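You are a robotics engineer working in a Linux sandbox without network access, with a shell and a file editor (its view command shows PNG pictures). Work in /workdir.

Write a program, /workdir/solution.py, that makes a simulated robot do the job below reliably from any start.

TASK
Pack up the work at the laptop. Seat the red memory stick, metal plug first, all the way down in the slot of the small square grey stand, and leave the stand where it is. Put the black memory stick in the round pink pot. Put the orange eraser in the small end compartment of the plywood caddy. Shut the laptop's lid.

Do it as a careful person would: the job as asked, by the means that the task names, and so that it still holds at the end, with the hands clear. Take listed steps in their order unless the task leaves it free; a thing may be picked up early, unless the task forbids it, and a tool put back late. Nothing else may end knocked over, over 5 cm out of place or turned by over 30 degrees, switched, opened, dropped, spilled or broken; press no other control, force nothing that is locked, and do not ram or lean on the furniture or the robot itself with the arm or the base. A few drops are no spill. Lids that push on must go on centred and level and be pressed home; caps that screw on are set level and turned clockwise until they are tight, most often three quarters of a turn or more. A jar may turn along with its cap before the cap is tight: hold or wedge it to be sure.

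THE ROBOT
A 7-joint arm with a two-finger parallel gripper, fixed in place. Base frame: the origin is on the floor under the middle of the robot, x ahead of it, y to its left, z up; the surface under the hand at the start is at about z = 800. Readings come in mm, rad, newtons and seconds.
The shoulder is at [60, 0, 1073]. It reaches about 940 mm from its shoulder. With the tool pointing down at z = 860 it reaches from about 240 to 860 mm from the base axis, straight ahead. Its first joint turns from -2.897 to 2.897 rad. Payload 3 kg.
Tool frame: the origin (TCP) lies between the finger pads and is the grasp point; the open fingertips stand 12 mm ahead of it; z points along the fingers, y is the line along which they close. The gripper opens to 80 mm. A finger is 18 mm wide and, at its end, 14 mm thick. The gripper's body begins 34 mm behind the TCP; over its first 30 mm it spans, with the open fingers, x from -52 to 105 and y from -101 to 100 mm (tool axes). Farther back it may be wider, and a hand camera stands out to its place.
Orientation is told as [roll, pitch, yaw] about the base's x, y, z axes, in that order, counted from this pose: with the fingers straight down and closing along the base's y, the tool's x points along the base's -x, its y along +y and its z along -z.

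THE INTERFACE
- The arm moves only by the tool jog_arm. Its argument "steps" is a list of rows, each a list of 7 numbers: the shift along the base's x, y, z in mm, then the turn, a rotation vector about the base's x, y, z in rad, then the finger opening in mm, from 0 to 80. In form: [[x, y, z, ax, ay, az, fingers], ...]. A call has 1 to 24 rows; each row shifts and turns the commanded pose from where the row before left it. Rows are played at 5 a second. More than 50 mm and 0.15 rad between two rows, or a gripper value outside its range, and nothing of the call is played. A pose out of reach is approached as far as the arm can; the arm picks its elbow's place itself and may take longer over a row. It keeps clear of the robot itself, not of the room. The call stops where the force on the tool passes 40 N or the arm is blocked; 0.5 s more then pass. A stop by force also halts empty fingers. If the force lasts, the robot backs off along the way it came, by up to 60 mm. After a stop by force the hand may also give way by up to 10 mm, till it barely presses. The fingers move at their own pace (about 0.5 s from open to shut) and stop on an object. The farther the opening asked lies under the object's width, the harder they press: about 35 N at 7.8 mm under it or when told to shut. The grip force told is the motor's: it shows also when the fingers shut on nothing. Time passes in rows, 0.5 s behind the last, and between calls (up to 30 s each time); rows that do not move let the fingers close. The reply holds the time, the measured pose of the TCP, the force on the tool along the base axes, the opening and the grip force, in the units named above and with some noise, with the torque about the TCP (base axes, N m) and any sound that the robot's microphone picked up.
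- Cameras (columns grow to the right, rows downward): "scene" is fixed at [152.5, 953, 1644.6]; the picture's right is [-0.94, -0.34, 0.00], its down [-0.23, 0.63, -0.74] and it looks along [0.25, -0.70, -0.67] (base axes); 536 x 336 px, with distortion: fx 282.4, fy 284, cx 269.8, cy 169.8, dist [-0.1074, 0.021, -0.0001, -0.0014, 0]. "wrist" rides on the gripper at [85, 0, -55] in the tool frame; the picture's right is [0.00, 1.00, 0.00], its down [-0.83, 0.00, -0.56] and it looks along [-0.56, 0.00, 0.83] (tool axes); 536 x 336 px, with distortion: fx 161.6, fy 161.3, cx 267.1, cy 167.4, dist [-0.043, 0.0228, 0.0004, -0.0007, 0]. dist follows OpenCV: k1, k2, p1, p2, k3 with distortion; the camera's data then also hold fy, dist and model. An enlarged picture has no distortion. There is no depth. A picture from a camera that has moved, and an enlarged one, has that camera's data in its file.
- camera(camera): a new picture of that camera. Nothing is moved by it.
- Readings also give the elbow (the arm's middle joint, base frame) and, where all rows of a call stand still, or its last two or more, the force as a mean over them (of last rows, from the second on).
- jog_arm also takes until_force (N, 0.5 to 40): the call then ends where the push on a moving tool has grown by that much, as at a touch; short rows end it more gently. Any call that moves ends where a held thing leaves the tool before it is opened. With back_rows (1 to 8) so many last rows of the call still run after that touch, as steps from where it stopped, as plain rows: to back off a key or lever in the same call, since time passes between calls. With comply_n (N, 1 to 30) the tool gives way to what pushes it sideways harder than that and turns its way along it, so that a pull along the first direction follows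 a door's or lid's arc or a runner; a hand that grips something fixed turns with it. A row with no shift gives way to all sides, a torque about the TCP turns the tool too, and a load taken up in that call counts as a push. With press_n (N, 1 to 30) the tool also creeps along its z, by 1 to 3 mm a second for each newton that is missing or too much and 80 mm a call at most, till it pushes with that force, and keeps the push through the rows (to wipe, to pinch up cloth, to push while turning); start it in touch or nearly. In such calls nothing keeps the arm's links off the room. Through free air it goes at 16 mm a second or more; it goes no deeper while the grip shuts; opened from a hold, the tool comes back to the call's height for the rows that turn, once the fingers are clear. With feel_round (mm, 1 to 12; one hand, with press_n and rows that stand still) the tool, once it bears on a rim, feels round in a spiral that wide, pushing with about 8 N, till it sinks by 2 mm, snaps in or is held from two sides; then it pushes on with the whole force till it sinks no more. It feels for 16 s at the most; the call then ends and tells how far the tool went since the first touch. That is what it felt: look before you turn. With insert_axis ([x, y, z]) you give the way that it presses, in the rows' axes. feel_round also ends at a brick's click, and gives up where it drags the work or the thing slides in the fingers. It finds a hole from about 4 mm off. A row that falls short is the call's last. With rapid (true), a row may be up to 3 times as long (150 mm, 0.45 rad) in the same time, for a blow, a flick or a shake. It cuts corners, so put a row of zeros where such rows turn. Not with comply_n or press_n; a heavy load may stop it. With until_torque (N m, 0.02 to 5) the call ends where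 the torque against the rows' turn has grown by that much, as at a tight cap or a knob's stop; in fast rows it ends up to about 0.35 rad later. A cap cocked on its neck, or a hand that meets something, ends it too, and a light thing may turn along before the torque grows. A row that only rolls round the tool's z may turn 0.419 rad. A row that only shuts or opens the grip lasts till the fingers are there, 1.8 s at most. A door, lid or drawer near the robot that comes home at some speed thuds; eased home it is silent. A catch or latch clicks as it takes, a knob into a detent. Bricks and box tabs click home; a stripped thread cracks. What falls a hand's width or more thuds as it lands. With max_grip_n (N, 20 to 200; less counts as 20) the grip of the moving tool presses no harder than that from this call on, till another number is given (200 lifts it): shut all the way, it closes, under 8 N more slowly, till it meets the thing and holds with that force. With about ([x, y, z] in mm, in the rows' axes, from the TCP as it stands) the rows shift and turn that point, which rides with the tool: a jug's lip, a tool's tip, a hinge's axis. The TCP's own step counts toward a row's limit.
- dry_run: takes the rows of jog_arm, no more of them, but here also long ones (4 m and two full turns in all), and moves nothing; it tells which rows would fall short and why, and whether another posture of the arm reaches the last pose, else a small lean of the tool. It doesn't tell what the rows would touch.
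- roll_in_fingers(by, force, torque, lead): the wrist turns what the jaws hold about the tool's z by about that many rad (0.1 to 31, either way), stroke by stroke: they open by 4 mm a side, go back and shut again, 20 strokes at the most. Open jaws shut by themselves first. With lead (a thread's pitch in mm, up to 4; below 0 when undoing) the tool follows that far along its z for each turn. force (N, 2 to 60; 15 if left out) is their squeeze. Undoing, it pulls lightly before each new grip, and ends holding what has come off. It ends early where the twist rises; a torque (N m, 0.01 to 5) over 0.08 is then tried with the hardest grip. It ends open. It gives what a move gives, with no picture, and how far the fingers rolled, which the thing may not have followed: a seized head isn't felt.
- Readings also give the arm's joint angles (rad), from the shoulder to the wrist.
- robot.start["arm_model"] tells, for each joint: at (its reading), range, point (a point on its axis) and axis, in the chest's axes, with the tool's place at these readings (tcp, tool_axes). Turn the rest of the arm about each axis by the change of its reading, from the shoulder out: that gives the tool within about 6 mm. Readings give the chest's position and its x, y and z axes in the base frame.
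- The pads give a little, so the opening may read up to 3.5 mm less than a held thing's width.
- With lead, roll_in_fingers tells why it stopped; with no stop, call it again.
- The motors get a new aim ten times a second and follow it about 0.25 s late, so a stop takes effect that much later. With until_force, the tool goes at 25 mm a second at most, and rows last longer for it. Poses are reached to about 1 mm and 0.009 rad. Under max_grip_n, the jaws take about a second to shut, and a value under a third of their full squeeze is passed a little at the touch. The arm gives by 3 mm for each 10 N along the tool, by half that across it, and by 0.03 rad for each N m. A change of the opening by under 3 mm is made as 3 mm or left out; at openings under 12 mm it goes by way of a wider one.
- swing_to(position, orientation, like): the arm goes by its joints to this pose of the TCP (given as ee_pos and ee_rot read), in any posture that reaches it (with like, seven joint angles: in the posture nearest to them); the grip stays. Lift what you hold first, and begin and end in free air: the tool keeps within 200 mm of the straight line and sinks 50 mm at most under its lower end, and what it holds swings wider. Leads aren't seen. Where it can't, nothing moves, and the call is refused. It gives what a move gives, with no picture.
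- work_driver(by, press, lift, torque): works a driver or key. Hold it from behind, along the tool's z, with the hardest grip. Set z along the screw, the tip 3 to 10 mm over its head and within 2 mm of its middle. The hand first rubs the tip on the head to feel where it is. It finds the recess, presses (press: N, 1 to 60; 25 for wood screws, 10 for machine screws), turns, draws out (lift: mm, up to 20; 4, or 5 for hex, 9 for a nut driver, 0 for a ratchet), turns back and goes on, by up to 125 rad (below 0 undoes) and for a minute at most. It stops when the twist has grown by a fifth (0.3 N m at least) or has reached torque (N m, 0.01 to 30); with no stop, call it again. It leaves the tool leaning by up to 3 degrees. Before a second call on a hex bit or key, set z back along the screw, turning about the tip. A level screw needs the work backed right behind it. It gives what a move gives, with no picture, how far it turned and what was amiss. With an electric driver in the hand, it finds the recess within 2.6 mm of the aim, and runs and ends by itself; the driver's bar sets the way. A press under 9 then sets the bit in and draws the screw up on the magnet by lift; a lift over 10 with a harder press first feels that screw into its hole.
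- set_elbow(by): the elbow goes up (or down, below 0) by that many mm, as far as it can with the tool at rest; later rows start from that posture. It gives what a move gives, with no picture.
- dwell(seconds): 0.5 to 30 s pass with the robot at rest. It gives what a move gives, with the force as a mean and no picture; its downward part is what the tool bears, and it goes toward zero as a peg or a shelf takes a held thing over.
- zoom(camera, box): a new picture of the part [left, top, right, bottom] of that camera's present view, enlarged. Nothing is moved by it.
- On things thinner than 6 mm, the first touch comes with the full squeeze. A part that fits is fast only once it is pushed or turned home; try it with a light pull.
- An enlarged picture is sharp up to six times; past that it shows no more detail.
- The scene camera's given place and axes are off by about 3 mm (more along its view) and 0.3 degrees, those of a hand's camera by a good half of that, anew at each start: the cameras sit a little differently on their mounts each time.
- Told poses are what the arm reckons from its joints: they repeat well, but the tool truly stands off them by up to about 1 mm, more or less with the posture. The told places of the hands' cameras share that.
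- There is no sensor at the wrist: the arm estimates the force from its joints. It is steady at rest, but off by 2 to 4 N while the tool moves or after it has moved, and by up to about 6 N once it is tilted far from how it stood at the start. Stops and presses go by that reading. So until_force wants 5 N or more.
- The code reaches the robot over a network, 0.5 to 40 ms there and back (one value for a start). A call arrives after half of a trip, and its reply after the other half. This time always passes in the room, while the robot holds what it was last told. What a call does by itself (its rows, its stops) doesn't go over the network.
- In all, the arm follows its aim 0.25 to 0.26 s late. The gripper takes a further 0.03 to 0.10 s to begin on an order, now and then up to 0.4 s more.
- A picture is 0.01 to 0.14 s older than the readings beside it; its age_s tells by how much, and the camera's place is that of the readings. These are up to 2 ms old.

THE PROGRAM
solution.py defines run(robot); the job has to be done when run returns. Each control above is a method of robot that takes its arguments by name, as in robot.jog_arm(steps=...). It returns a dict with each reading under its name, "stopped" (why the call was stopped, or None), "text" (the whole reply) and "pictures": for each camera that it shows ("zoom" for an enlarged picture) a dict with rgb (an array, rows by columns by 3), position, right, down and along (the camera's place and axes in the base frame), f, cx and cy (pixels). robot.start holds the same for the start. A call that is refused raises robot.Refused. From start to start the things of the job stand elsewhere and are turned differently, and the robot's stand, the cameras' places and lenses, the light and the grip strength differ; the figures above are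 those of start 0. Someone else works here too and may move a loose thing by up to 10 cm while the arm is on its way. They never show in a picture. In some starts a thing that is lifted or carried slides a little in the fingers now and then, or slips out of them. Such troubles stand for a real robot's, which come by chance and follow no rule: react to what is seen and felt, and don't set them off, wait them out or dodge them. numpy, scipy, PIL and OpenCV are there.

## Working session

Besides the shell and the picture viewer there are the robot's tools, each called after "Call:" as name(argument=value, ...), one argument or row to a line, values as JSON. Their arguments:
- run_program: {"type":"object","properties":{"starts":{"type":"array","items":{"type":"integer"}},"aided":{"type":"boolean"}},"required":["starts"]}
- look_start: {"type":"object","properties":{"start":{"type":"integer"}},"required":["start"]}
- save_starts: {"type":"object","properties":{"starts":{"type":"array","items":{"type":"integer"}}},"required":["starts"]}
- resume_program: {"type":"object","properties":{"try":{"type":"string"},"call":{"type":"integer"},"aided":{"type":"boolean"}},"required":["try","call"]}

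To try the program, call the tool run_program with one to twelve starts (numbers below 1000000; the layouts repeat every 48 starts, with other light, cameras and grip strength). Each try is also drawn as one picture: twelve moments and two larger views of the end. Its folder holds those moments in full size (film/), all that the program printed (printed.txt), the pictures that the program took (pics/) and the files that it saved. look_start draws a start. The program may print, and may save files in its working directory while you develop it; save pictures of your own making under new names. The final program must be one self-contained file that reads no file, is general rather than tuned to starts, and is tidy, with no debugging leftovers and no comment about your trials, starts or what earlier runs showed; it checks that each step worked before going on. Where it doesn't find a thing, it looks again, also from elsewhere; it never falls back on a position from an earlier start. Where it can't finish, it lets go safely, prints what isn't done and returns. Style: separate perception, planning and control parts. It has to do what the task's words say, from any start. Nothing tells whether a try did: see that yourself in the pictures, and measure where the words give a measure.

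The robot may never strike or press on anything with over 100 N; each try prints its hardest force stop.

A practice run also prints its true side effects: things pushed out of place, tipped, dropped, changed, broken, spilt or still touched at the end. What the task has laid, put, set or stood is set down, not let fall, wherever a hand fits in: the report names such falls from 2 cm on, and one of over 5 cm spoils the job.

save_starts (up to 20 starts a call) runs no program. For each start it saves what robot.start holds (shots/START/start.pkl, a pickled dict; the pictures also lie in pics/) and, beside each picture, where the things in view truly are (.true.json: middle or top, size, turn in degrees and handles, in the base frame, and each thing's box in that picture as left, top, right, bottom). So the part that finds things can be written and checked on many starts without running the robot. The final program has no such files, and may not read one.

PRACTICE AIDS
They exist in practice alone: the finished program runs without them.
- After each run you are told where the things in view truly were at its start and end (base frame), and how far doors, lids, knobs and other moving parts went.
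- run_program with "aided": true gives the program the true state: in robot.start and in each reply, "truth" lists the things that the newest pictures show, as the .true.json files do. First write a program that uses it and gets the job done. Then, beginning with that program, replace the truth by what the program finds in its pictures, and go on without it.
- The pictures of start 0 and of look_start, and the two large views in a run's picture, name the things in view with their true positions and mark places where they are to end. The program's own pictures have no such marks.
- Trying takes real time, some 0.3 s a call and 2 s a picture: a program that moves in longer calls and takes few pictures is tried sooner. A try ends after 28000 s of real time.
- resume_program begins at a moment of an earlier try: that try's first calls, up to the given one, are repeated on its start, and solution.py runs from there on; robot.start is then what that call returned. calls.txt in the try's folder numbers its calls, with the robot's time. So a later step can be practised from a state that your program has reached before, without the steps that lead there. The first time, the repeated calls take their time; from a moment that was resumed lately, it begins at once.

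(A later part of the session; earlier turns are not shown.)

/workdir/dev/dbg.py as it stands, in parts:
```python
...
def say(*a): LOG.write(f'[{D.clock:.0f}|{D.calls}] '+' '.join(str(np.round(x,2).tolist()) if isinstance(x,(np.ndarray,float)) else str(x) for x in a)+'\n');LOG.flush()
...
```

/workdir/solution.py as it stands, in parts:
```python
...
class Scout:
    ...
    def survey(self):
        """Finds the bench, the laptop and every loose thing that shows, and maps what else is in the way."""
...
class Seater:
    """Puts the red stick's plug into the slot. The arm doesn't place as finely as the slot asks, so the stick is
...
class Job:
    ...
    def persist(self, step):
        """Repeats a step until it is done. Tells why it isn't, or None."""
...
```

```bash
cd /workdir && for f in runs/0{29,31,32,33,38,39}_*/log.txt; do grep -H -A1 "passed its limit" $f | sed -e 's/STOP jog_arm stopped in//' -e 's/the force on the tool passed its limit//' -e 's/(the readings.*//' | cut -c1-120; done; ls runs | tail -3; ls runs/039_start102 | head -80 | tr '\n' ' '
```

```text
runs/029_start20/log.txt:[233|147]  row 16:  at 40 N 
runs/029_start20/log.txt-[236|150] v038_inspect_laptop_ err [2.5, 0.1, 0.0] 0.3 lid 0.0
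runs/029_start22/log.txt:[121|86]  row 10:  at 40 N 
runs/029_start22/log.txt-[121|86] heard snap
--
runs/029_start22/log.txt:[265|171]  row 14:  at 52 N 
runs/029_start22/log.txt-[268|174] v041_inspect_laptop_ err [0.4, -0.0, 0.0] -0.2 lid 0.0
runs/032_start56/log.txt:[237|166]  row 15:  at 40 N 
runs/032_start56/log.txt-[240|169] v042_inspect_laptop_ err [1.7, 2.2, 0.0] -0.2 lid 0.0
runs/033_start61/log.txt:[275|177]  row 14:  at 82 N 
runs/033_start61/log.txt-[278|180] v043_inspect_laptop_ err [1.4, -0.5, 0.0] -0.2 lid 0.0
runs/038_start61/log.txt:[315|208]  row 13:  at 40 N 
runs/038_start61/log.txt-[319|211] v051_inspect_laptop_ err [1.0, -0.7, 0.0] -0.2 lid 0.0
runs/039_start101/log.txt:[268|176]  row 14:  at 40 N 
runs/039_start101/log.txt-[271|179] v043_inspect_laptop_ err [0.6, 2.2, 0.0] 0.2 lid 0.0
runs/039_start102/log.txt:[76|57]  row 8:  at 40 N 
runs/039_start102/log.txt-[76|57] let go red stick [0.23, 0.07, -0.11]
runs/039_start97/log.txt:[303|201]  row 13:  at 40 N 
runs/039_start97/log.txt-[306|204] v048_inspect_laptop_ err [2.9, -0.3, 0.0] -0.1 lid 0.0
039_start97
039_start98
039_start99
calls.txt film film.png log.txt pics printed.txt solution.py v001_init_.pkl v002_survey_.pkl v003_survey_.pkl v004_sweep_.pkl v005_sweep_.pkl v006_sweep_.pkl v007_sweep_.pkl v008_sweep_.pkl v009_sweep_.pkl v010_sweep_.pkl v011_sweep_.pkl v012_inspect_laptop_.pkl v013_inspect_caddy.pkl v014_inspect_pot.pkl v015_inspect_stand.pkl v016_inspect_eraser.pkl v017_inspect_black.pkl v018_inspect_red.pkl v019_inspect_red.pkl v020_confirms_red.pkl v021_inspect_red.pkl v022_confirms_red.pkl v023_inspect_red.pkl v024_inspect_stand.pkl v025_confirms_red.pkl v026_confirms_stand.pkl v027_lean_in_.pkl v028_depth_seen_.pkl v029_inspect_pot.pkl v030_inspect_black.pkl v031_confirms_black.pkl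 v032_confirms_pot.pkl v033_sees_inside_black.pkl v034_inspect_caddy.pkl v035_inspect_eraser.pkl v036_confirms_eraser.pkl v037_confirms_caddy.pkl v038_sees_inside_eraser.pkl v039_inspect_laptop_.pkl v040_inspect_laptop_.pkl 
```

```bash
cd /workdir && sed -n 1,330p src/50_plan.py
```

```text
# ======================================================================================
# Planning
# ======================================================================================

RANDOM = np.random.default_rng(0)


class Setback(Exception):
    """Something has happened that calls for a fresh look."""


class NoWay(Setback):
    """A step can't be planned or carried out as things stand."""


class NotFound(NoWay):
    """A thing doesn't show anywhere."""


@dataclass
class Load:
    """A thing in the hand: its shape, its pose in the tool's frame, and its width between the jaws."""
    shape: Shape
    in_tool: Pose
    width: float

    def spheres(self):
        outline = self.shape.outline()
        return np.c_[self.in_tool.place(outline[:, :3]), outline[:, 3]]


@dataclass
class Reach:
    """A pose for the tool, the straight way into it, and the posture in which that way begins."""
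    tool: Pose
    way_out: np.ndarray
    joints: np.ndarray
    cost: float
    clearance: float
    index: int

    @property
    def entry(self):
        return self.tool.shifted(self.way_out)


def shortfall(value, wanted):
    """0 where the value is at least what is wanted, rising to 1 where it is 0."""
    return (np.maximum(wanted - value, 0) / wanted) ** 2


def finger_corners(opening):
    x, y, side = grid([-FINGER_HALF_WIDTH, FINGER_HALF_WIDTH], [0, 14], [-1, 1])
    return np.c_[x, side * (opening / 2 + y), np.full(len(x), FINGER_TIP)]


class Space:
    """Clearances and postures of the arm among the things of a scene."""
    LAST_JOINT_VALUES = np.arange(JOINT_LOW[6] + 0.02, JOINT_HIGH[6], 0.035)

    def __init__(self, scene, opening, load=None, without=(), horizon=55.0):
        self.plan, self.barred, self.horizon = scene.plan, scene.barred, horizon
        self.boxes = scene.obstacles(without)
        self.fingers = finger_spheres(opening)
        self.carried = load.spheres() if load else np.zeros((0, 4))

    def from_boxes(self, centres, radii):
        """Least distance, up to the horizon, of each set of spheres (N, K, 3) from the things."""
        least = np.full(len(centres), self.horizon)
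        middle = centres.mean(0)
        sweep = norm(centres - middle).max(0) + radii + self.horizon
        for box in self.boxes:
            close = box.distance(middle) < sweep
            if close.any():
                least = np.minimum(least, (box.distance(centres[:, close]) - radii[close]).min(-1))
        return least

    def _from_clutter(self, centres, radii, layer, top):
        beside = self.plan.read(layer, centres)
        return (np.hypot(beside, np.maximum(centres[..., 2] - top, 0)) - radii).min(-1)

    def _solid_clearance(self, centres, radii):
        least = np.minimum(self.from_boxes(centres, radii), (centres[..., 2] - radii).min(-1) - TABLE)
        for layer in self.plan.layers[1:] if self.plan else ():
            least = np.minimum(least, self._from_clutter(centres, radii, *layer))
        return np.minimum(least, self_clearance(centres, radii))

    def _arm_clearance(self, joints):
        spheres = arm_spheres(joints)
        return np.minimum(self._solid_clearance(*spheres), shoulder_clearance(joints, *spheres))

    def hand_clearance(self, tools):
        """Least distance of the hand and its load from things; only fingers and load may near the table."""
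        body = self._solid_clearance(tools.place(HAND_SPHERES[:, :3]), HAND_SPHERES[:, 3])
        tip = np.vstack([self.fingers, self.carried])
        return np.minimum(body, self.from_boxes(tools.place(tip[:, :3]), tip[:, 3]))

    def clutter_cost(self, tools):
        """The height of low clutter is only roughly known, so a hand close over it is second best."""
        if not self.plan:
            return 0.0
        gap = self._from_clutter(tools.place(HAND_SPHERES[:, :3]), HAND_SPHERES[:, 3], *self.plan.layers[0])
        return 3 * np.minimum(shortfall(gap, 10), 4)

    def clearance(self, joints):
        """Least distance of the whole arm, with fingers and load, from everything."""
        tools, _ = arm_frames(joints)
        hand = np.vstack([HAND_SPHERES, self.fingers, self.carried])
        centres = tools.place(hand[:, :3])
        least = np.minimum.reduce([self._solid_clearance(centres, hand[:, 3]), self._arm_clearance(joints),
                                   shoulder_clearance(joints, centres, hand[:, 3])])
        if self.plan:
            least = np.minimum(least, self._from_clutter(centres, hand[:, 3], *self.plan.layers[0]))
        return least

    def _is_barred(self, joints):
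        return (np.abs(joints[..., None, :] - np.reshape(self.barred, (-1, 7))).max(-1) < 0.2).any(-1)

    def posture_cost(self, joints):
        _, frames = arm_frames(joints)
        margin = np.minimum(joints - JOINT_LOW, JOINT_HIGH - joints)
        margin[..., 3] = np.minimum(2.5 * (JOINT_HIGH[3] - joints[..., 3]), 0.8 * (joints[..., 3] - 0.5))
        gap = self._arm_clearance(joints)
        elbow_low = np.maximum(SHOULDER[2] + 80 - frames["elbow"][..., 2], 0) / 40
        wrist_wrung = (joints[..., 5] < 0.15) & (np.abs(joints[..., 4]) > 1.0)
        ruled_out = (gap < 6) | (margin.min(-1) < 0.08) | wrist_wrung | self._is_barred(joints)
        return (5 * shortfall(margin, 0.3).sum(-1) + 8 * shortfall(gap, 35) + np.where(ruled_out, np.inf, 0)
                + 2 * frames["elbow_axis"][..., 2] ** 2 + elbow_low + 0.25 * joints[..., 2] ** 2
                + 0.1 * joints[..., 4] ** 2 + 1.5 * np.minimum(shortfall(joints[..., 5], 0.3), 1.5))

    def best_postures(self, tools, near, pull=0.1, last_joint=None):
        """For each pose the posture of least cost, and that cost, which is infinite where there is none."""
        options = postures(tools, self.LAST_JOINT_VALUES if last_joint is None else last_joint)
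        costs = np.full(options.shape[:2], np.inf)
        real = ~np.isnan(options[..., 0])
        if real.any():
            costs[real] = self.posture_cost(options[real])
            away = np.abs(options - np.reshape(near, (-1, 1, 7))).sum(-1)
            costs[real] += pull * away[real]
        rows, best = np.arange(len(costs)), costs.argmin(1)
        return options[rows, best], costs[rows, best]

    def follow(self, tools, joints):
        """The postures in which the arm gets to these poses by a short move from the given postures."""
        joints = np.reshape(joints, (-1, 7))
        found, costs = self.best_postures(tools, joints, 3.0, joints[:, 6:] + np.linspace(-0.45, 0.45, 37))
        moved = np.abs(found - joints)
        smooth = np.isfinite(costs) & (np.nan_to_num(moved, nan=9).max(-1) < 1.0)
        return found, np.where(smooth, costs - 3.0 * np.nan_to_num(moved).sum(-1), np.inf)

    def _entry_postures(self, tools, ways_out, near, pull):
        """The postures in which to begin the ways into these poses, and their costs. Each is the best at one end
        of its way that also does for the other end."""
        at_goal, goal_cost = self.best_postures(tools, near, pull)
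        if not ways_out.any():
            return at_goal, 1.3 * goal_cost
        before, cost_before = self.follow(tools.shifted(ways_out), np.nan_to_num(at_goal))
        at_entry, entry_cost = self.best_postures(tools.shifted(ways_out), near, pull)
        _, cost_after = self.follow(tools, np.nan_to_num(at_entry))
        costs = 0.65 * np.array([goal_cost + cost_before, entry_cost + cost_after])
        return np.where((costs[0] < costs[1])[:, None], before, at_entry), costs.min(0)

    def choose(self, tools, ways_out, costs, near, wanted=12.0, least=2.0, pull=0.1, limit=400):
        """The best of many candidate poses, each with its straight way out and its own cost."""
        ways_out = np.broadcast_to(ways_out, tools.p.shape)
        costs = np.broadcast_to(costs, len(tools.p)) + np.where(within_reach(tools), 0, np.inf)
        gap = np.full(len(costs), np.inf)
        for share in np.linspace(0, 1, 1 + int(np.ceil(norm(ways_out).max() / 12))):
            alive = np.flatnonzero(np.isfinite(costs) & (gap >= least))
            if len(alive):
                gap[alive] = np.minimum(gap[alive], self.hand_clearance(tools[alive].shifted(share * ways_out[alive])))
        alive = np.flatnonzero(np.isfinite(costs) & (gap >= least))
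        if not len(alive):
            raise NoWay("the hand has no room")
        so_far = costs[alive] + 10 * shortfall(gap[alive], wanted) + self.clutter_cost(tools[alive])
        order, best = np.argsort(so_far)[:limit], None
        for begin in range(0, len(order), 20):
            batch = order[begin:begin + 20]
            if best and so_far[batch[0]] >= best.cost:
                break
            index = alive[batch]
            at_entry, posture_costs = self._entry_postures(tools[index], ways_out[index], near, pull)
            total = so_far[batch] + posture_costs
            k = total.argmin()
            if np.isfinite(total[k]) and (best is None or total[k] < best.cost):
                best = Reach(tools[index[k]], ways_out[index[k]], at_entry[k], total[k], gap[index[k]], index[k])
        if best is None:
            raise NoWay("the arm can't reach it")
        return best

    def _retreats(self, joints):
        """Postures on straight ways from a posture into free air: up, towards the robot, and back along the tool."""
        tool, _ = arm_frames(joints)
        inward = -level(heading(tool.p - SHOULDER))
        ways = unit(np.array([UP, UP + inward, 0.3 * UP + inward, 0.3 * UP - tool.R[:, 2]]))
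        found, last = [], np.tile(joints, (len(ways), 1))
        for distance in (35, 80, 140, 210):
            last, costs = self.follow(Pose(tool.p + distance * ways, np.tile(tool.R, (len(ways), 1, 1))), last)
            last, ways = last[np.isfinite(costs)], ways[np.isfinite(costs)]
            found += list(last)
            if not len(ways):
                break
        return found

    def _transit_clearance(self, joints):
        """As clearance, but the bench counts as much nearer, for loose things on it may have been moved."""
        tip = np.vstack([self.fingers, self.carried])
        lowest = arm_frames(joints)[0].place(tip[:, :3])[..., 2].min(-1)
        return np.minimum(self.clearance(joints), (lowest - TABLE) / 3.5)

    def route(self, start, goal):
        """Postures through which the arm swings clear of things, by a wide margin if it can."""
        for wanted in (25.0, 14.0, 8.0):
            way = self._search_route(start, goal, wanted)
            if way:
                return way
        raise NoWay("there is no clear way for the arm")

    def _search_route(self, start, goal, wanted):
        """The shortest way over a lazily tested roadmap, or None."""
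        ends = np.array([start, goal])
        places, gaps = arm_frames(ends)[0].p, self._transit_clearance(ends)

        def are_clear(joints):
            """Near the route's ends less distance is due."""
            from_ends = norm(arm_frames(joints)[0].p[:, None] - places)
            due = np.minimum(wanted, (gaps - 0.3 * np.abs(gaps) - 0.5 + 0.1 * from_ends).min(1))
            return (self._transit_clearance(joints) >= due) & ~(self._is_barred(joints) & (from_ends[:, 0] > 60))

        def is_open(a, b):
            joints = a + np.linspace(0, 1, 3 + int(np.abs(b - a).max() / 0.03))[:, None] * (b - a)
            return are_clear(joints[1::6]).all() and are_clear(joints).all()

        if is_open(start, goal):
            return [goal]
        nodes, tested = np.array([start, goal] + self._retreats(start) + self._retreats(goal)), {}
        for spread in (0.15, 0.25, 0.4, 0.6):
            a, b = nodes[RANDOM.integers(len(nodes), size=(2, 70))]
            more = a + RANDOM.random((70, 1)) * (b - a) + RANDOM.normal(0, spread, (70, 7))
            more = np.clip(more, JOINT_LOW + 0.1, JOINT_HIGH - 0.1)
            nodes = np.vstack([nodes, more[are_clear(more)][:30]])
            way = shortest_way(nodes, is_open, tested)
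            if way:
                return way
        return None


def shortest_way(nodes, is_open, tested, patience=250):
    """The nodes on the shortest way from node 0 to node 1, testing only the legs that it would take."""
    lengths = 0.3 + norm((nodes[:, None] - nodes) * [1.5, 1.5, 1, 1, 0.6, 0.6, 0.4])
    for _ in range(patience):
        for (a, b), is_clear in tested.items():
            if not is_clear:
                lengths[a, b] = lengths[b, a] = np.inf
        _, before = dijkstra(lengths, indices=1, return_predecessors=True)
        if before[0] < 0:
            return None
        way = [0]
        while way[-1] != 1:
            way.append(before[way[-1]])
        for leg in map(frozenset, zip(way, way[1:])):
            if leg not in tested:
                tested[leg] = is_open(*nodes[list(leg)])
            if not tested[leg]:
                break
        else:
            return list(nodes[way[1:]])
    return None


def in_short_legs(way, longest=0.9):
    """The postures after the first on a way, so close together that the arm keeps to the straight legs."""
    for start, end in zip(way, way[1:]):
        yield from np.linspace(start, end, 1 + int(np.ceil(np.abs(end - start).max() / longest)))[1:]


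def within_reach(tools):
    """A quick test: can the wrist lie near enough to the shoulder, and not too near?"""
    z = tools.R[..., 2]
    span = tools.p - TOOL_LENGTH * z - SHOULDER
    along = dot(span, z)
    across = norm(span - along[..., None] * z)
    return (np.hypot(along, across - WRIST_OFFSET) < 716) & (np.hypot(along, across + WRIST_OFFSET) > 215)


# ----- looking -----

def plan_look(space, outline, distances, slants, headings, near):
    """A pose from which the hand's camera looks down on all these points with nothing in between: along one of
    these headings and, if it can, at the slant that comes first."""
    target, yaws, pitches = outline.mean(0), np.arange(16) * np.pi / 8, rad([0, 14, 28])
    yaw, pitch, distance, k, along = grid(yaws, pitches, distances, range(len(slants)), headings)
    R, lean = turn_z(yaw) @ turn_y(pitch) @ TOOL_DOWN, rad(slants)[k]
    back = -level(along) * np.sin(lean)[:, None] + np.cos(lean)[:, None] * UP
    cameras = target + distance[:, None] * back
    seen = (outline - cameras[:, None]) @ R @ CAMERA_IN_TOOL.R
    right, down = np.moveaxis(seen[..., :2] / np.maximum(seen[..., 2:], 1), -1, 0)
    in_hand = CAMERA_IN_TOOL.local(space.carried[:, :3])
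    lowest = np.min(in_hand[:, 1] / in_hand[:, 2], initial=0.2)
    outside = np.max([np.abs(right) - 0.95, -0.97 - down, down - lowest, 0 * down], (0, 2))
    costs = 1.25 * k + 0.02 * (distance - min(distances)) + 0.5 * pitch + 40 * outside
    costs[(outside > 0.3) | ((lean == 0) & (along != headings[0]))] = np.inf
    alive, points = np.isfinite(costs), np.vstack([target, outline])
    lines = points + np.linspace(0.3, 1, 12)[:, None, None, None] * (cameras[alive, None] - points)
    hidden = np.zeros(lines.shape[1:3], bool)
    for box in space.boxes:
        hidden |= (box.distance(lines) < 10).any(0)
    costs[alive] += 8 * hidden.mean(1) + 20 * hidden[:, 0]
    return space.choose(Pose(cameras - R @ CAMERA_IN_TOOL.p, R), np.zeros(3), costs, near, wanted=35, least=15,
                        pull=0.5, limit=160)


def plan_survey(space, azimuth, near, pitch=0.0):
    """A pose high over the bench from which the hand's camera takes in the part that lies this way;
    with a pitch, the wall behind it."""
    aside, radius, height = grid(rad([0, -15, 15, -30, 30]), [360, 400, 320], [1150, 1200])
    R = turn_z(azimuth) @ turn_y(-pitch) @ TOOL_DOWN
    places = SHOULDER * [1, 1, 0] + radius[:, None] * level(azimuth + aside) + height[:, None] * UP
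    tools = Pose(places + TOOL_LENGTH * (R[:, 2] + UP), np.broadcast_to(R, (len(places), 3, 3)))
    costs = 6 * np.abs(aside) + np.abs(radius - 360) / 20 + (height - 1150) / 50
    return space.choose(tools, np.zeros(3), costs, near, wanted=50, least=30, pull=0.5)


# ----- picking up -----

@dataclass
class Grasps:
    """Candidate grasps of one thing: its pose, the tool's poses, a cost for each, the width gripped, and the
```

```bash
cd /workdir && cat dev/mk.py && cat > dev/half.py <<'EOF'

# development only: leave the plug half in, and do only the first step
Seater._push_in=lambda self,top: say('NO PUSH',top-self.arm.tool.p[2])
def MAIN(job):
    job.scout.survey()
    r=job.persist(job.seat_red_stick)
    return [r] if r else []
EOF
python3 dev/mk.py truth.py dbg.py half.py && tail -8 solution.py
```

```text
import sys; sys.path.insert(0,'/workdir/dev')
from lib import *
open('/workdir/solution.py','w').write(source(sys.argv[1:]))
MAIN=Job.run

# development only: leave the plug half in, and do only the first step
Seater._push_in=lambda self,top: say('NO PUSH',top-self.arm.tool.p[2])
def MAIN(job):
    job.scout.survey()
    r=job.persist(job.seat_red_stick)
    return [r] if r else []
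```

Call:
run_program(
  starts=[64,34,28,104,105,106,107,108],
  aided=true,
)

```text
start 64: the program ran to its end; ended at 130 s after 94 calls; force stops 1, the hardest at 40 N; side effects: none; picture: runs/040_start64/film.png
truly, at the start (base frame, mm): red memory stick middle [396.0, 260.0, 804.0], turned -90.0 degrees; memory stick stand middle [424.0, 92.0, 808.0], turned 32.0 degrees; memory stick middle [376.0, 380.0, 804.0], turned -90.0 degrees; printed pot middle [400.0, 535.0, 822.0], turned 135.0 degrees; eraser middle [717.0, 69.0, 806.0], turned 159.0 degrees; plywood caddy middle [890.0, 183.0, 833.0], turned -87.0 degrees; laptop lid middle [631.0, -137.0, 919.0], turned to 100.0 degrees (shut 0.0, open 125.0); laptop middle [504.0, -137.0, 805.0], turned -90.0 degrees
truly, at the end (base frame, mm): red memory stick middle [426.0, 91.0, 830.0], turned 31.0 degrees; memory stick stand middle [425.0, 90.0, 808.0], turned 31.0 degrees; memory stick middle [376.0, 380.0, 804.0], turned -90.0 degrees; printed pot middle [400.0, 535.0, 822.0], turned 135.0 degrees; eraser middle [717.0, 69.0, 806.0], turned 159.0 degrees; plywood caddy middle [890.0, 183.0, 833.0], turned -87.0 degrees; laptop lid middle [631.0, -137.0, 919.0], turned to 100.0 degrees (shut 0.0, open 125.0); laptop middle [504.0, -137.0, 805.0], turned -90.0 degrees; clean print sheet middle [648.0, 305.0, 801.0], turned -90.0 degrees; small pliers middle [836.0, 139.0, 860.0], turned -87.0 degrees; pliers handle middle [834.0, 162.0, 876.0], turned to 0.0 degrees (shut 0.0, open 28.0); sponge middle [610.0, 480.0, 816.0]
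truly, parts that move: laptop lid turns from 0 (shut) to 125 (open) degrees: 100 at the start, 100 to 100 on the way, 100 at the end; pliers handle turns from 0 (shut) to 28 (open) degrees: 0 at the start, 0 to 0 on the way, 0 at the end
done

start 34: the program ran to its end; ended at 145 s after 101 calls; force stops 1, the hardest at 40 N; side effects: none; picture: runs/040_start34/film.png
truly, at the start (base frame, mm): red memory stick middle [379.0, 181.0, 804.0], turned -45.0 degrees; memory stick stand middle [692.0, 243.0, 808.0], turned -5.0 degrees; memory stick middle [280.0, 252.0, 804.0], turned -45.0 degrees; printed pot middle [228.0, 414.0, 822.0], turned -52.0 degrees; eraser middle [564.0, 118.0, 806.0], turned 37.0 degrees; plywood caddy middle [733.0, 510.0, 833.0], turned 149.0 degrees; laptop lid middle [826.0, 67.0, 919.0], turned to 100.0 degrees (shut 0.0, open 125.0)
truly, at the end (base frame, mm): red memory stick middle [689.0, 245.0, 830.0], turned -4.0 degrees; memory stick stand middle [689.0, 245.0, 808.0], turned -4.0 degrees; memory stick middle [280.0, 252.0, 804.0], turned -45.0 degrees; printed pot middle [228.0, 414.0, 822.0], turned -52.0 degrees; eraser middle [564.0, 118.0, 806.0], turned 37.0 degrees; plywood caddy middle [733.0, 510.0, 833.0], turned 149.0 degrees; laptop lid middle [826.0, 67.0, 919.0], turned to 100.0 degrees (shut 0.0, open 125.0); clean print sheet middle [525.0, 391.0, 801.0], turned -45.0 degrees; short coiled lead middle [801.0, 465.0, 826.0], turned -141.0 degrees; short coiled lead middle [809.0, 465.0, 811.0], turned 149.0 degrees; laptop middle [736.0, -22.0, 805.0], turned -45.0 degrees; coiled usb lead middle [673.0, 546.0, 866.0], turned -119.0 degrees; roll of black tape middle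 [773.0, 611.0, 961.0], turned -45.0 degrees; sponge middle [375.0, 488.0, 816.0]; glue stick middle [502.0, 644.0, 848.0], turned -45.0 degrees
truly, parts that move: laptop lid turns from 0 (shut) to 125 (open) degrees: 100 at the start, 100 to 100 on the way, 100 at the end; pliers handle turns from 0 (shut) to 28 (open) degrees: 0 at the start, 0 to 0 on the way, 0 at the end
done

start 28: the program ran to its end; ended at 147 s after 109 calls; force stops 0; side effects: none; picture: runs/040_start28/film.png
truly, at the start (base frame, mm): red memory stick middle [308.0, 181.0, 804.0], turned -45.0 degrees; memory stick stand middle [443.0, 82.0, 808.0], turned 51.0 degrees; memory stick middle [209.0, 252.0, 804.0], turned -45.0 degrees; printed pot middle [110.0, 478.0, 822.0], turned 57.0 degrees; eraser middle [581.0, 236.0, 806.0], turned 37.0 degrees; plywood caddy middle [688.0, 547.0, 833.0], turned -45.0 degrees; laptop lid middle [755.0, 67.0, 919.0], turned to 100.0 degrees (shut 0.0, open 125.0)
truly, at the end (base frame, mm): red memory stick middle [444.0, 83.0, 830.0], turned -129.0 degrees; memory stick stand middle [443.0, 83.0, 808.0], turned 52.0 degrees; memory stick middle [209.0, 252.0, 804.0], turned -45.0 degrees; printed pot middle [110.0, 478.0, 822.0], turned 57.0 degrees; eraser middle [581.0, 236.0, 806.0], turned 37.0 degrees; plywood caddy middle [688.0, 547.0, 833.0], turned -45.0 degrees; laptop lid middle [755.0, 67.0, 919.0], turned to 100.0 degrees (shut 0.0, open 125.0); laptop middle [665.0, -23.0, 805.0], turned -45.0 degrees; clean print sheet middle [455.0, 391.0, 801.0], turned -45.0 degrees; sponge middle [304.0, 488.0, 816.0]
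truly, parts that move: laptop lid turns from 0 (shut) to 125 (open) degrees: 100 at the start, 100 to 100 on the way, 100 at the end; pliers handle turns from 0 (shut) to 28 (open) degrees: 0 at the start, 0 to 0 on the way, 0 at the end
done

start 104: the program ran to its end; ended at 137 s after 98 calls; force stops 0; side effects: none; picture: runs/040_start104/film.png
truly, at the start (base frame, mm): red memory stick middle [238.0, 322.0, 804.0], turned -45.0 degrees; memory stick stand middle [291.0, 247.0, 808.0], turned 134.0 degrees; memory stick middle [139.0, 393.0, 804.0], turned -45.0 degrees; printed pot middle [75.0, 618.0, 822.0], turned 14.0 degrees; eraser middle [614.0, 491.0, 806.0], turned -5.0 degrees; plywood caddy middle [618.0, 688.0, 833.0], turned -45.0 degrees; laptop lid middle [684.0, 209.0, 919.0], turned to 100.0 degrees (shut 0.0, open 125.0); sponge middle [233.0, 629.0, 816.0]; clean print sheet middle [384.0, 532.0, 801.0], turned -45.0 degrees; full white filament spool middle [354.0, 877.0, 1273.0], turned -45.0 degrees; glue stick middle [361.0, 785.0, 848.0], turned -45.0 degrees
truly, at the end (base frame, mm): red memory stick middle [293.0, 247.0, 830.0], turned -46.0 degrees; memory stick stand middle [292.0, 248.0, 808.0], turned 134.0 degrees; memory stick middle [139.0, 393.0, 804.0], turned -45.0 degrees; printed pot middle [75.0, 618.0, 822.0], turned 14.0 degrees; eraser middle [614.0, 491.0, 806.0], turned -5.0 degrees; plywood caddy middle [618.0, 688.0, 833.0], turned -45.0 degrees; laptop lid middle [684.0, 209.0, 919.0], turned to 100.0 degrees (shut 0.0, open 125.0); clean print sheet middle [384.0, 532.0, 801.0], turned -45.0 degrees; laptop middle [595.0, 119.0, 805.0], turned -45.0 degrees; sponge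 middle [233.0, 629.0, 816.0]
truly, parts that move: laptop lid turns from 0 (shut) to 125 (open) degrees: 100 at the start, 100 to 100 on the way, 100 at the end; pliers handle turns from 0 (shut) to 28 (open) degrees: 0 at the start, 0 to 0 on the way, 0 at the end; spray cleaner trigger turns from 0 (shut) to 20 (open) degrees: -0 at the start, -0 to -0 on the way, -0 at the end
done

start 105: the program ran to its end; ended at 133 s after 95 calls; force stops 0; side effects: none; picture: runs/040_start105/film.png
truly, at the start (base frame, mm): red memory stick middle [344.0, 146.0, 804.0], turned -45.0 degrees; memory stick stand middle [452.0, 161.0, 808.0], turned -66.0 degrees; memory stick middle [245.0, 216.0, 804.0], turned -45.0 degrees; printed pot middle [49.0, 408.0, 822.0], turned 95.0 degrees; eraser middle [504.0, 70.0, 806.0], turned 148.0 degrees; plywood caddy middle [724.0, 512.0, 833.0], turned -45.0 degrees; laptop lid middle [790.0, 32.0, 919.0], turned to 100.0 degrees (shut 0.0, open 125.0)
truly, at the end (base frame, mm): red memory stick middle [451.0, 160.0, 830.0], turned 114.0 degrees; memory stick stand middle [451.0, 160.0, 808.0], turned -66.0 degrees; memory stick middle [245.0, 216.0, 804.0], turned -45.0 degrees; printed pot middle [49.0, 408.0, 822.0], turned 95.0 degrees; eraser middle [504.0, 70.0, 806.0], turned 148.0 degrees; plywood caddy middle [724.0, 512.0, 833.0], turned -45.0 degrees; laptop lid middle [790.0, 32.0, 919.0], turned to 100.0 degrees (shut 0.0, open 125.0); clean print sheet middle [490.0, 356.0, 801.0], turned -45.0 degrees; sponge middle [339.0, 453.0, 816.0]; laptop middle [701.0, -58.0, 805.0], turned -45.0 degrees; small pliers middle [713.0, 443.0, 860.0], turned -45.0 degrees; pliers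 handle middle [697.0, 458.0, 876.0], turned to 0.0 degrees (shut 0.0, open 28.0); coiled usb lead middle [773.0, 462.0, 866.0], turned 46.0 degrees
truly, parts that move: laptop lid turns from 0 (shut) to 125 (open) degrees: 100 at the start, 100 to 100 on the way, 100 at the end; pliers handle turns from 0 (shut) to 28 (open) degrees: 0 at the start, 0 to 0 on the way, 0 at the end
done

start 106: the program ran to its end; ended at 140 s after 100 calls; force stops 1, the hardest at 45 N; side effects: none; picture: runs/040_start106/film.png
truly, at the start (base frame, mm): red memory stick middle [379.0, 181.0, 804.0], turned -45.0 degrees; memory stick stand middle [423.0, 13.0, 808.0], turned -80.0 degrees; memory stick middle [280.0, 252.0, 804.0], turned -45.0 degrees; printed pot middle [228.0, 335.0, 822.0], turned -137.0 degrees; eraser middle [689.0, 315.0, 806.0], turned -153.0 degrees; plywood caddy middle [730.0, 495.0, 833.0], turned -43.0 degrees; laptop lid middle [826.0, 67.0, 919.0], turned to 100.0 degrees (shut 0.0, open 125.0)
truly, at the end (base frame, mm): red memory stick middle [424.0, 15.0, 830.0], turned -79.0 degrees; memory stick stand middle [424.0, 16.0, 808.0], turned -79.0 degrees; memory stick middle [280.0, 252.0, 804.0], turned -45.0 degrees; printed pot middle [228.0, 335.0, 822.0], turned -137.0 degrees; eraser middle [689.0, 315.0, 806.0], turned -153.0 degrees; plywood caddy middle [730.0, 495.0, 833.0], turned -43.0 degrees; laptop lid middle [826.0, 67.0, 919.0], turned to 100.0 degrees (shut 0.0, open 125.0); laptop middle [736.0, -22.0, 805.0], turned -45.0 degrees; clean print sheet middle [525.0, 391.0, 801.0], turned -45.0 degrees
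truly, parts that move: laptop lid turns from 0 (shut) to 125 (open) degrees: 100 at the start, 100 to 100 on the way, 100 at the end; pliers handle turns from 0 (shut) to 28 (open) degrees: 0 at the start, 0 to 0 on the way, 0 at the end
done

start 107: the program ran to its end; ended at 160 s after 114 calls; force stops 0; side effects: none; picture: runs/040_start107/film.png
truly, at the start (base frame, mm): red memory stick middle [346.0, 10.0, 804.0], turned -90.0 degrees; memory stick stand middle [293.0, -173.0, 808.0], turned -77.0 degrees; memory stick middle [326.0, 130.0, 804.0], turned -90.0 degrees; printed pot middle [329.0, 424.0, 822.0], turned -108.0 degrees; eraser middle [518.0, -167.0, 806.0], turned 131.0 degrees; plywood caddy middle [789.0, -199.0, 833.0], turned -2.0 degrees; laptop lid middle [581.0, -387.0, 919.0], turned to 100.0 degrees (shut 0.0, open 125.0); laptop middle [454.0, -387.0, 805.0], turned -90.0 degrees; short coiled lead middle [707.0, -192.0, 826.0], turned 68.0 degrees
truly, at the end (base frame, mm): red memory stick middle [295.0, -174.0, 830.0], turned -77.0 degrees; memory stick stand middle [295.0, -174.0, 808.0], turned -77.0 degrees; memory stick middle [326.0, 130.0, 804.0], turned -90.0 degrees; printed pot middle [329.0, 424.0, 822.0], turned -108.0 degrees; eraser middle [518.0, -167.0, 806.0], turned 131.0 degrees; plywood caddy middle [789.0, -199.0, 833.0], turned -2.0 degrees; laptop lid middle [581.0, -387.0, 919.0], turned to 100.0 degrees (shut 0.0, open 125.0); laptop middle [454.0, -387.0, 805.0], turned -90.0 degrees; clean print sheet middle [598.0, 55.0, 801.0], turned -90.0 degrees; short coiled lead middle [701.0, -196.0, 811.0], turned -2.0 degrees; short coiled lead middle [707.0, -192.0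, 826.0], turned 68.0 degrees
truly, parts that move: laptop lid turns from 0 (shut) to 125 (open) degrees: 100 at the start, 100 to 100 on the way, 100 at the end; pliers handle turns from 0 (shut) to 28 (open) degrees: 0 at the start, 0 to 0 on the way, 0 at the end; spray cleaner trigger turns from 0 (shut) to 20 (open) degrees: -0 at the start, -0 to -0 on the way, -0 at the end
done

start 108: the program ran to its end; ended at 148 s after 108 calls; force stops 0; side effects: none; picture: runs/040_start108/film.png
truly, at the start (base frame, mm): red memory stick middle [238.0, 393.0, 804.0], turned -45.0 degrees; memory stick stand middle [315.0, 186.0, 808.0], turned 59.0 degrees; memory stick middle [139.0, 464.0, 804.0], turned -45.0 degrees; printed pot middle [255.0, 508.0, 822.0], turned 44.0 degrees; eraser middle [524.0, 501.0, 806.0], turned 88.0 degrees; plywood caddy middle [601.0, 690.0, 833.0], turned 146.0 degrees; laptop lid middle [684.0, 279.0, 919.0], turned to 100.0 degrees (shut 0.0, open 125.0); sponge middle [233.0, 700.0, 816.0]; clean print sheet middle [384.0, 603.0, 801.0], turned -45.0 degrees
truly, at the end (base frame, mm): red memory stick middle [312.0, 180.0, 830.0], turned -121.0 degrees; memory stick stand middle [312.0, 180.0, 808.0], turned 59.0 degrees; memory stick middle [139.0, 464.0, 804.0], turned -45.0 degrees; printed pot middle [255.0, 508.0, 822.0], turned 44.0 degrees; eraser middle [524.0, 501.0, 806.0], turned 88.0 degrees; plywood caddy middle [601.0, 690.0, 833.0], turned 146.0 degrees; laptop lid middle [684.0, 279.0, 919.0], turned to 100.0 degrees (shut 0.0, open 125.0); laptop middle [595.0, 189.0, 805.0], turned -45.0 degrees; clean print sheet middle [384.0, 603.0, 801.0], turned -45.0 degrees
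truly, parts that move: laptop lid turns from 0 (shut) to 125 (open) degrees: 100 at the start, 100 to 100 on the way, 100 at the end; pliers handle turns from 0 (shut) to 28 (open) degrees: 0 at the start, 0 to 0 on the way, 0 at the end
done
```

```bash
cd /workdir && for d in runs/040_*; do echo == $d; sed -n '/NO PUSH/,$p' $d/log.txt | cut -c1-130; done
```

```text
== runs/040_start104
[120|86] NO PUSH 5.4
[120|86] let go red stick [1.67, -0.22, 7.0]
[125|90] v026_depth_seen_ 6.1
[125|90] NOT HOME  False
[127|93] v027_depth_seen_ 6.1
[133|95] heard snap
[137|98] v028_depth_seen_ 11.8
[137|98] PRESSED 11.85 snap True
[137|98] seat_red_stick DONE
[137|98] END [] cpu 17.52
== runs/040_start105
[116|83] NO PUSH 4.9
[116|83] let go red stick [0.15, -0.24, 9.2]
[121|87] v026_depth_seen_ 5.0
[121|87] NOT HOME  False
[123|90] v027_depth_seen_ 5.0
[130|92] heard snap
[133|95] v028_depth_seen_ 11.4
[133|95] PRESSED 11.75 snap True
[133|95] seat_red_stick DONE
[133|95] END [] cpu 18.64
== runs/040_start106
[123|88] NO PUSH 3.7
[123|88] let go red stick [-0.16, -0.18, 8.1]
[128|92] v026_depth_seen_ 6.0
[128|92] NOT HOME  False
[131|95] v027_depth_seen_ 5.9
[138|98] STOP jog_arm stopped in row 3: the force on the tool passed its limit at 45 N (the readings are from after the stop); the
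[138|98] heard snap
[140|100] v028_depth_seen_ 11.3
[140|100] PRESSED 11.35 snap True
[140|100] seat_red_stick DONE
[140|100] END [] cpu 18.7
== runs/040_start107
[143|102] NO PUSH 6.1
[143|102] let go red stick [-0.45, -1.19, 5.81]
[148|106] v029_depth_seen_ 6.8
[148|106] NOT HOME  False
[150|109] v030_depth_seen_ 7.0
[156|111] heard snap
[160|114] v031_depth_seen_ 11.2
[160|114] PRESSED 12.29 snap True
[160|114] seat_red_stick DONE
[160|114] END [] cpu 20.84
== runs/040_start108
[121|91] NO PUSH 3.6
[121|91] let go red stick [2.8, 0.07, 8.61]
[126|95] v028_depth_seen_ None
[126|95] NOT HOME  False
[128|98] v029_depth_seen_ None
[138|103] v030_depth_seen_ None
[138|103] PRESSED 10.55  False
[146|106] heard snap
[148|108] v031_depth_seen_ 11.2
[148|108] PRESSED 14.15 snap True
[148|108] seat_red_stick DONE
[148|108] END [] cpu 18.36
== runs/040_start28
[130|97] NO PUSH 5.5
[130|97] let go red stick [0.51, 0.87, 7.3]
[134|101] v028_depth_seen_ 5.7
[134|101] NOT HOME  False
[137|104] v029_depth_seen_ 8.8
[143|106] heard snap
[147|109] v030_depth_seen_ 11.0
[147|109] PRESSED 11.95 snap True
[147|109] seat_red_stick DONE
[147|109] END [] cpu 19.61
== runs/040_start34
[129|89] NO PUSH 4.7
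[129|89] let go red stick [1.43, 0.42, 11.1]
[133|93] v026_depth_seen_ 5.6
[133|93] NOT HOME  False
[136|96] v027_depth_seen_ 5.6
[143|99] STOP jog_arm stopped in row 3: the force on the tool passed its limit at 40 N (the readings are from after the stop); the
[143|99] heard snap
[145|101] v028_depth_seen_ 11.2
[145|101] PRESSED 11.25 snap True
[145|101] seat_red_stick DONE
[145|101] END [] cpu 18.8
== runs/040_start64
[115|83] NO PUSH 3.4
[115|83] let go red stick [2.5, -2.14, 8.6]
[119|87] v026_depth_seen_ 5.5
[119|87] NOT HOME  False
[122|90] v027_depth_seen_ 5.5
[128|92] STOP jog_arm stopped in row 24: the force on the tool passed its limit at 40 N (the readings are from after the stop); th
[128|92] heard snap
[130|94] v028_depth_seen_ 8.8
[130|94] PRESSED 10.75 snap True
[130|94] seat_red_stick DONE
[130|94] END [] cpu 17.39
```

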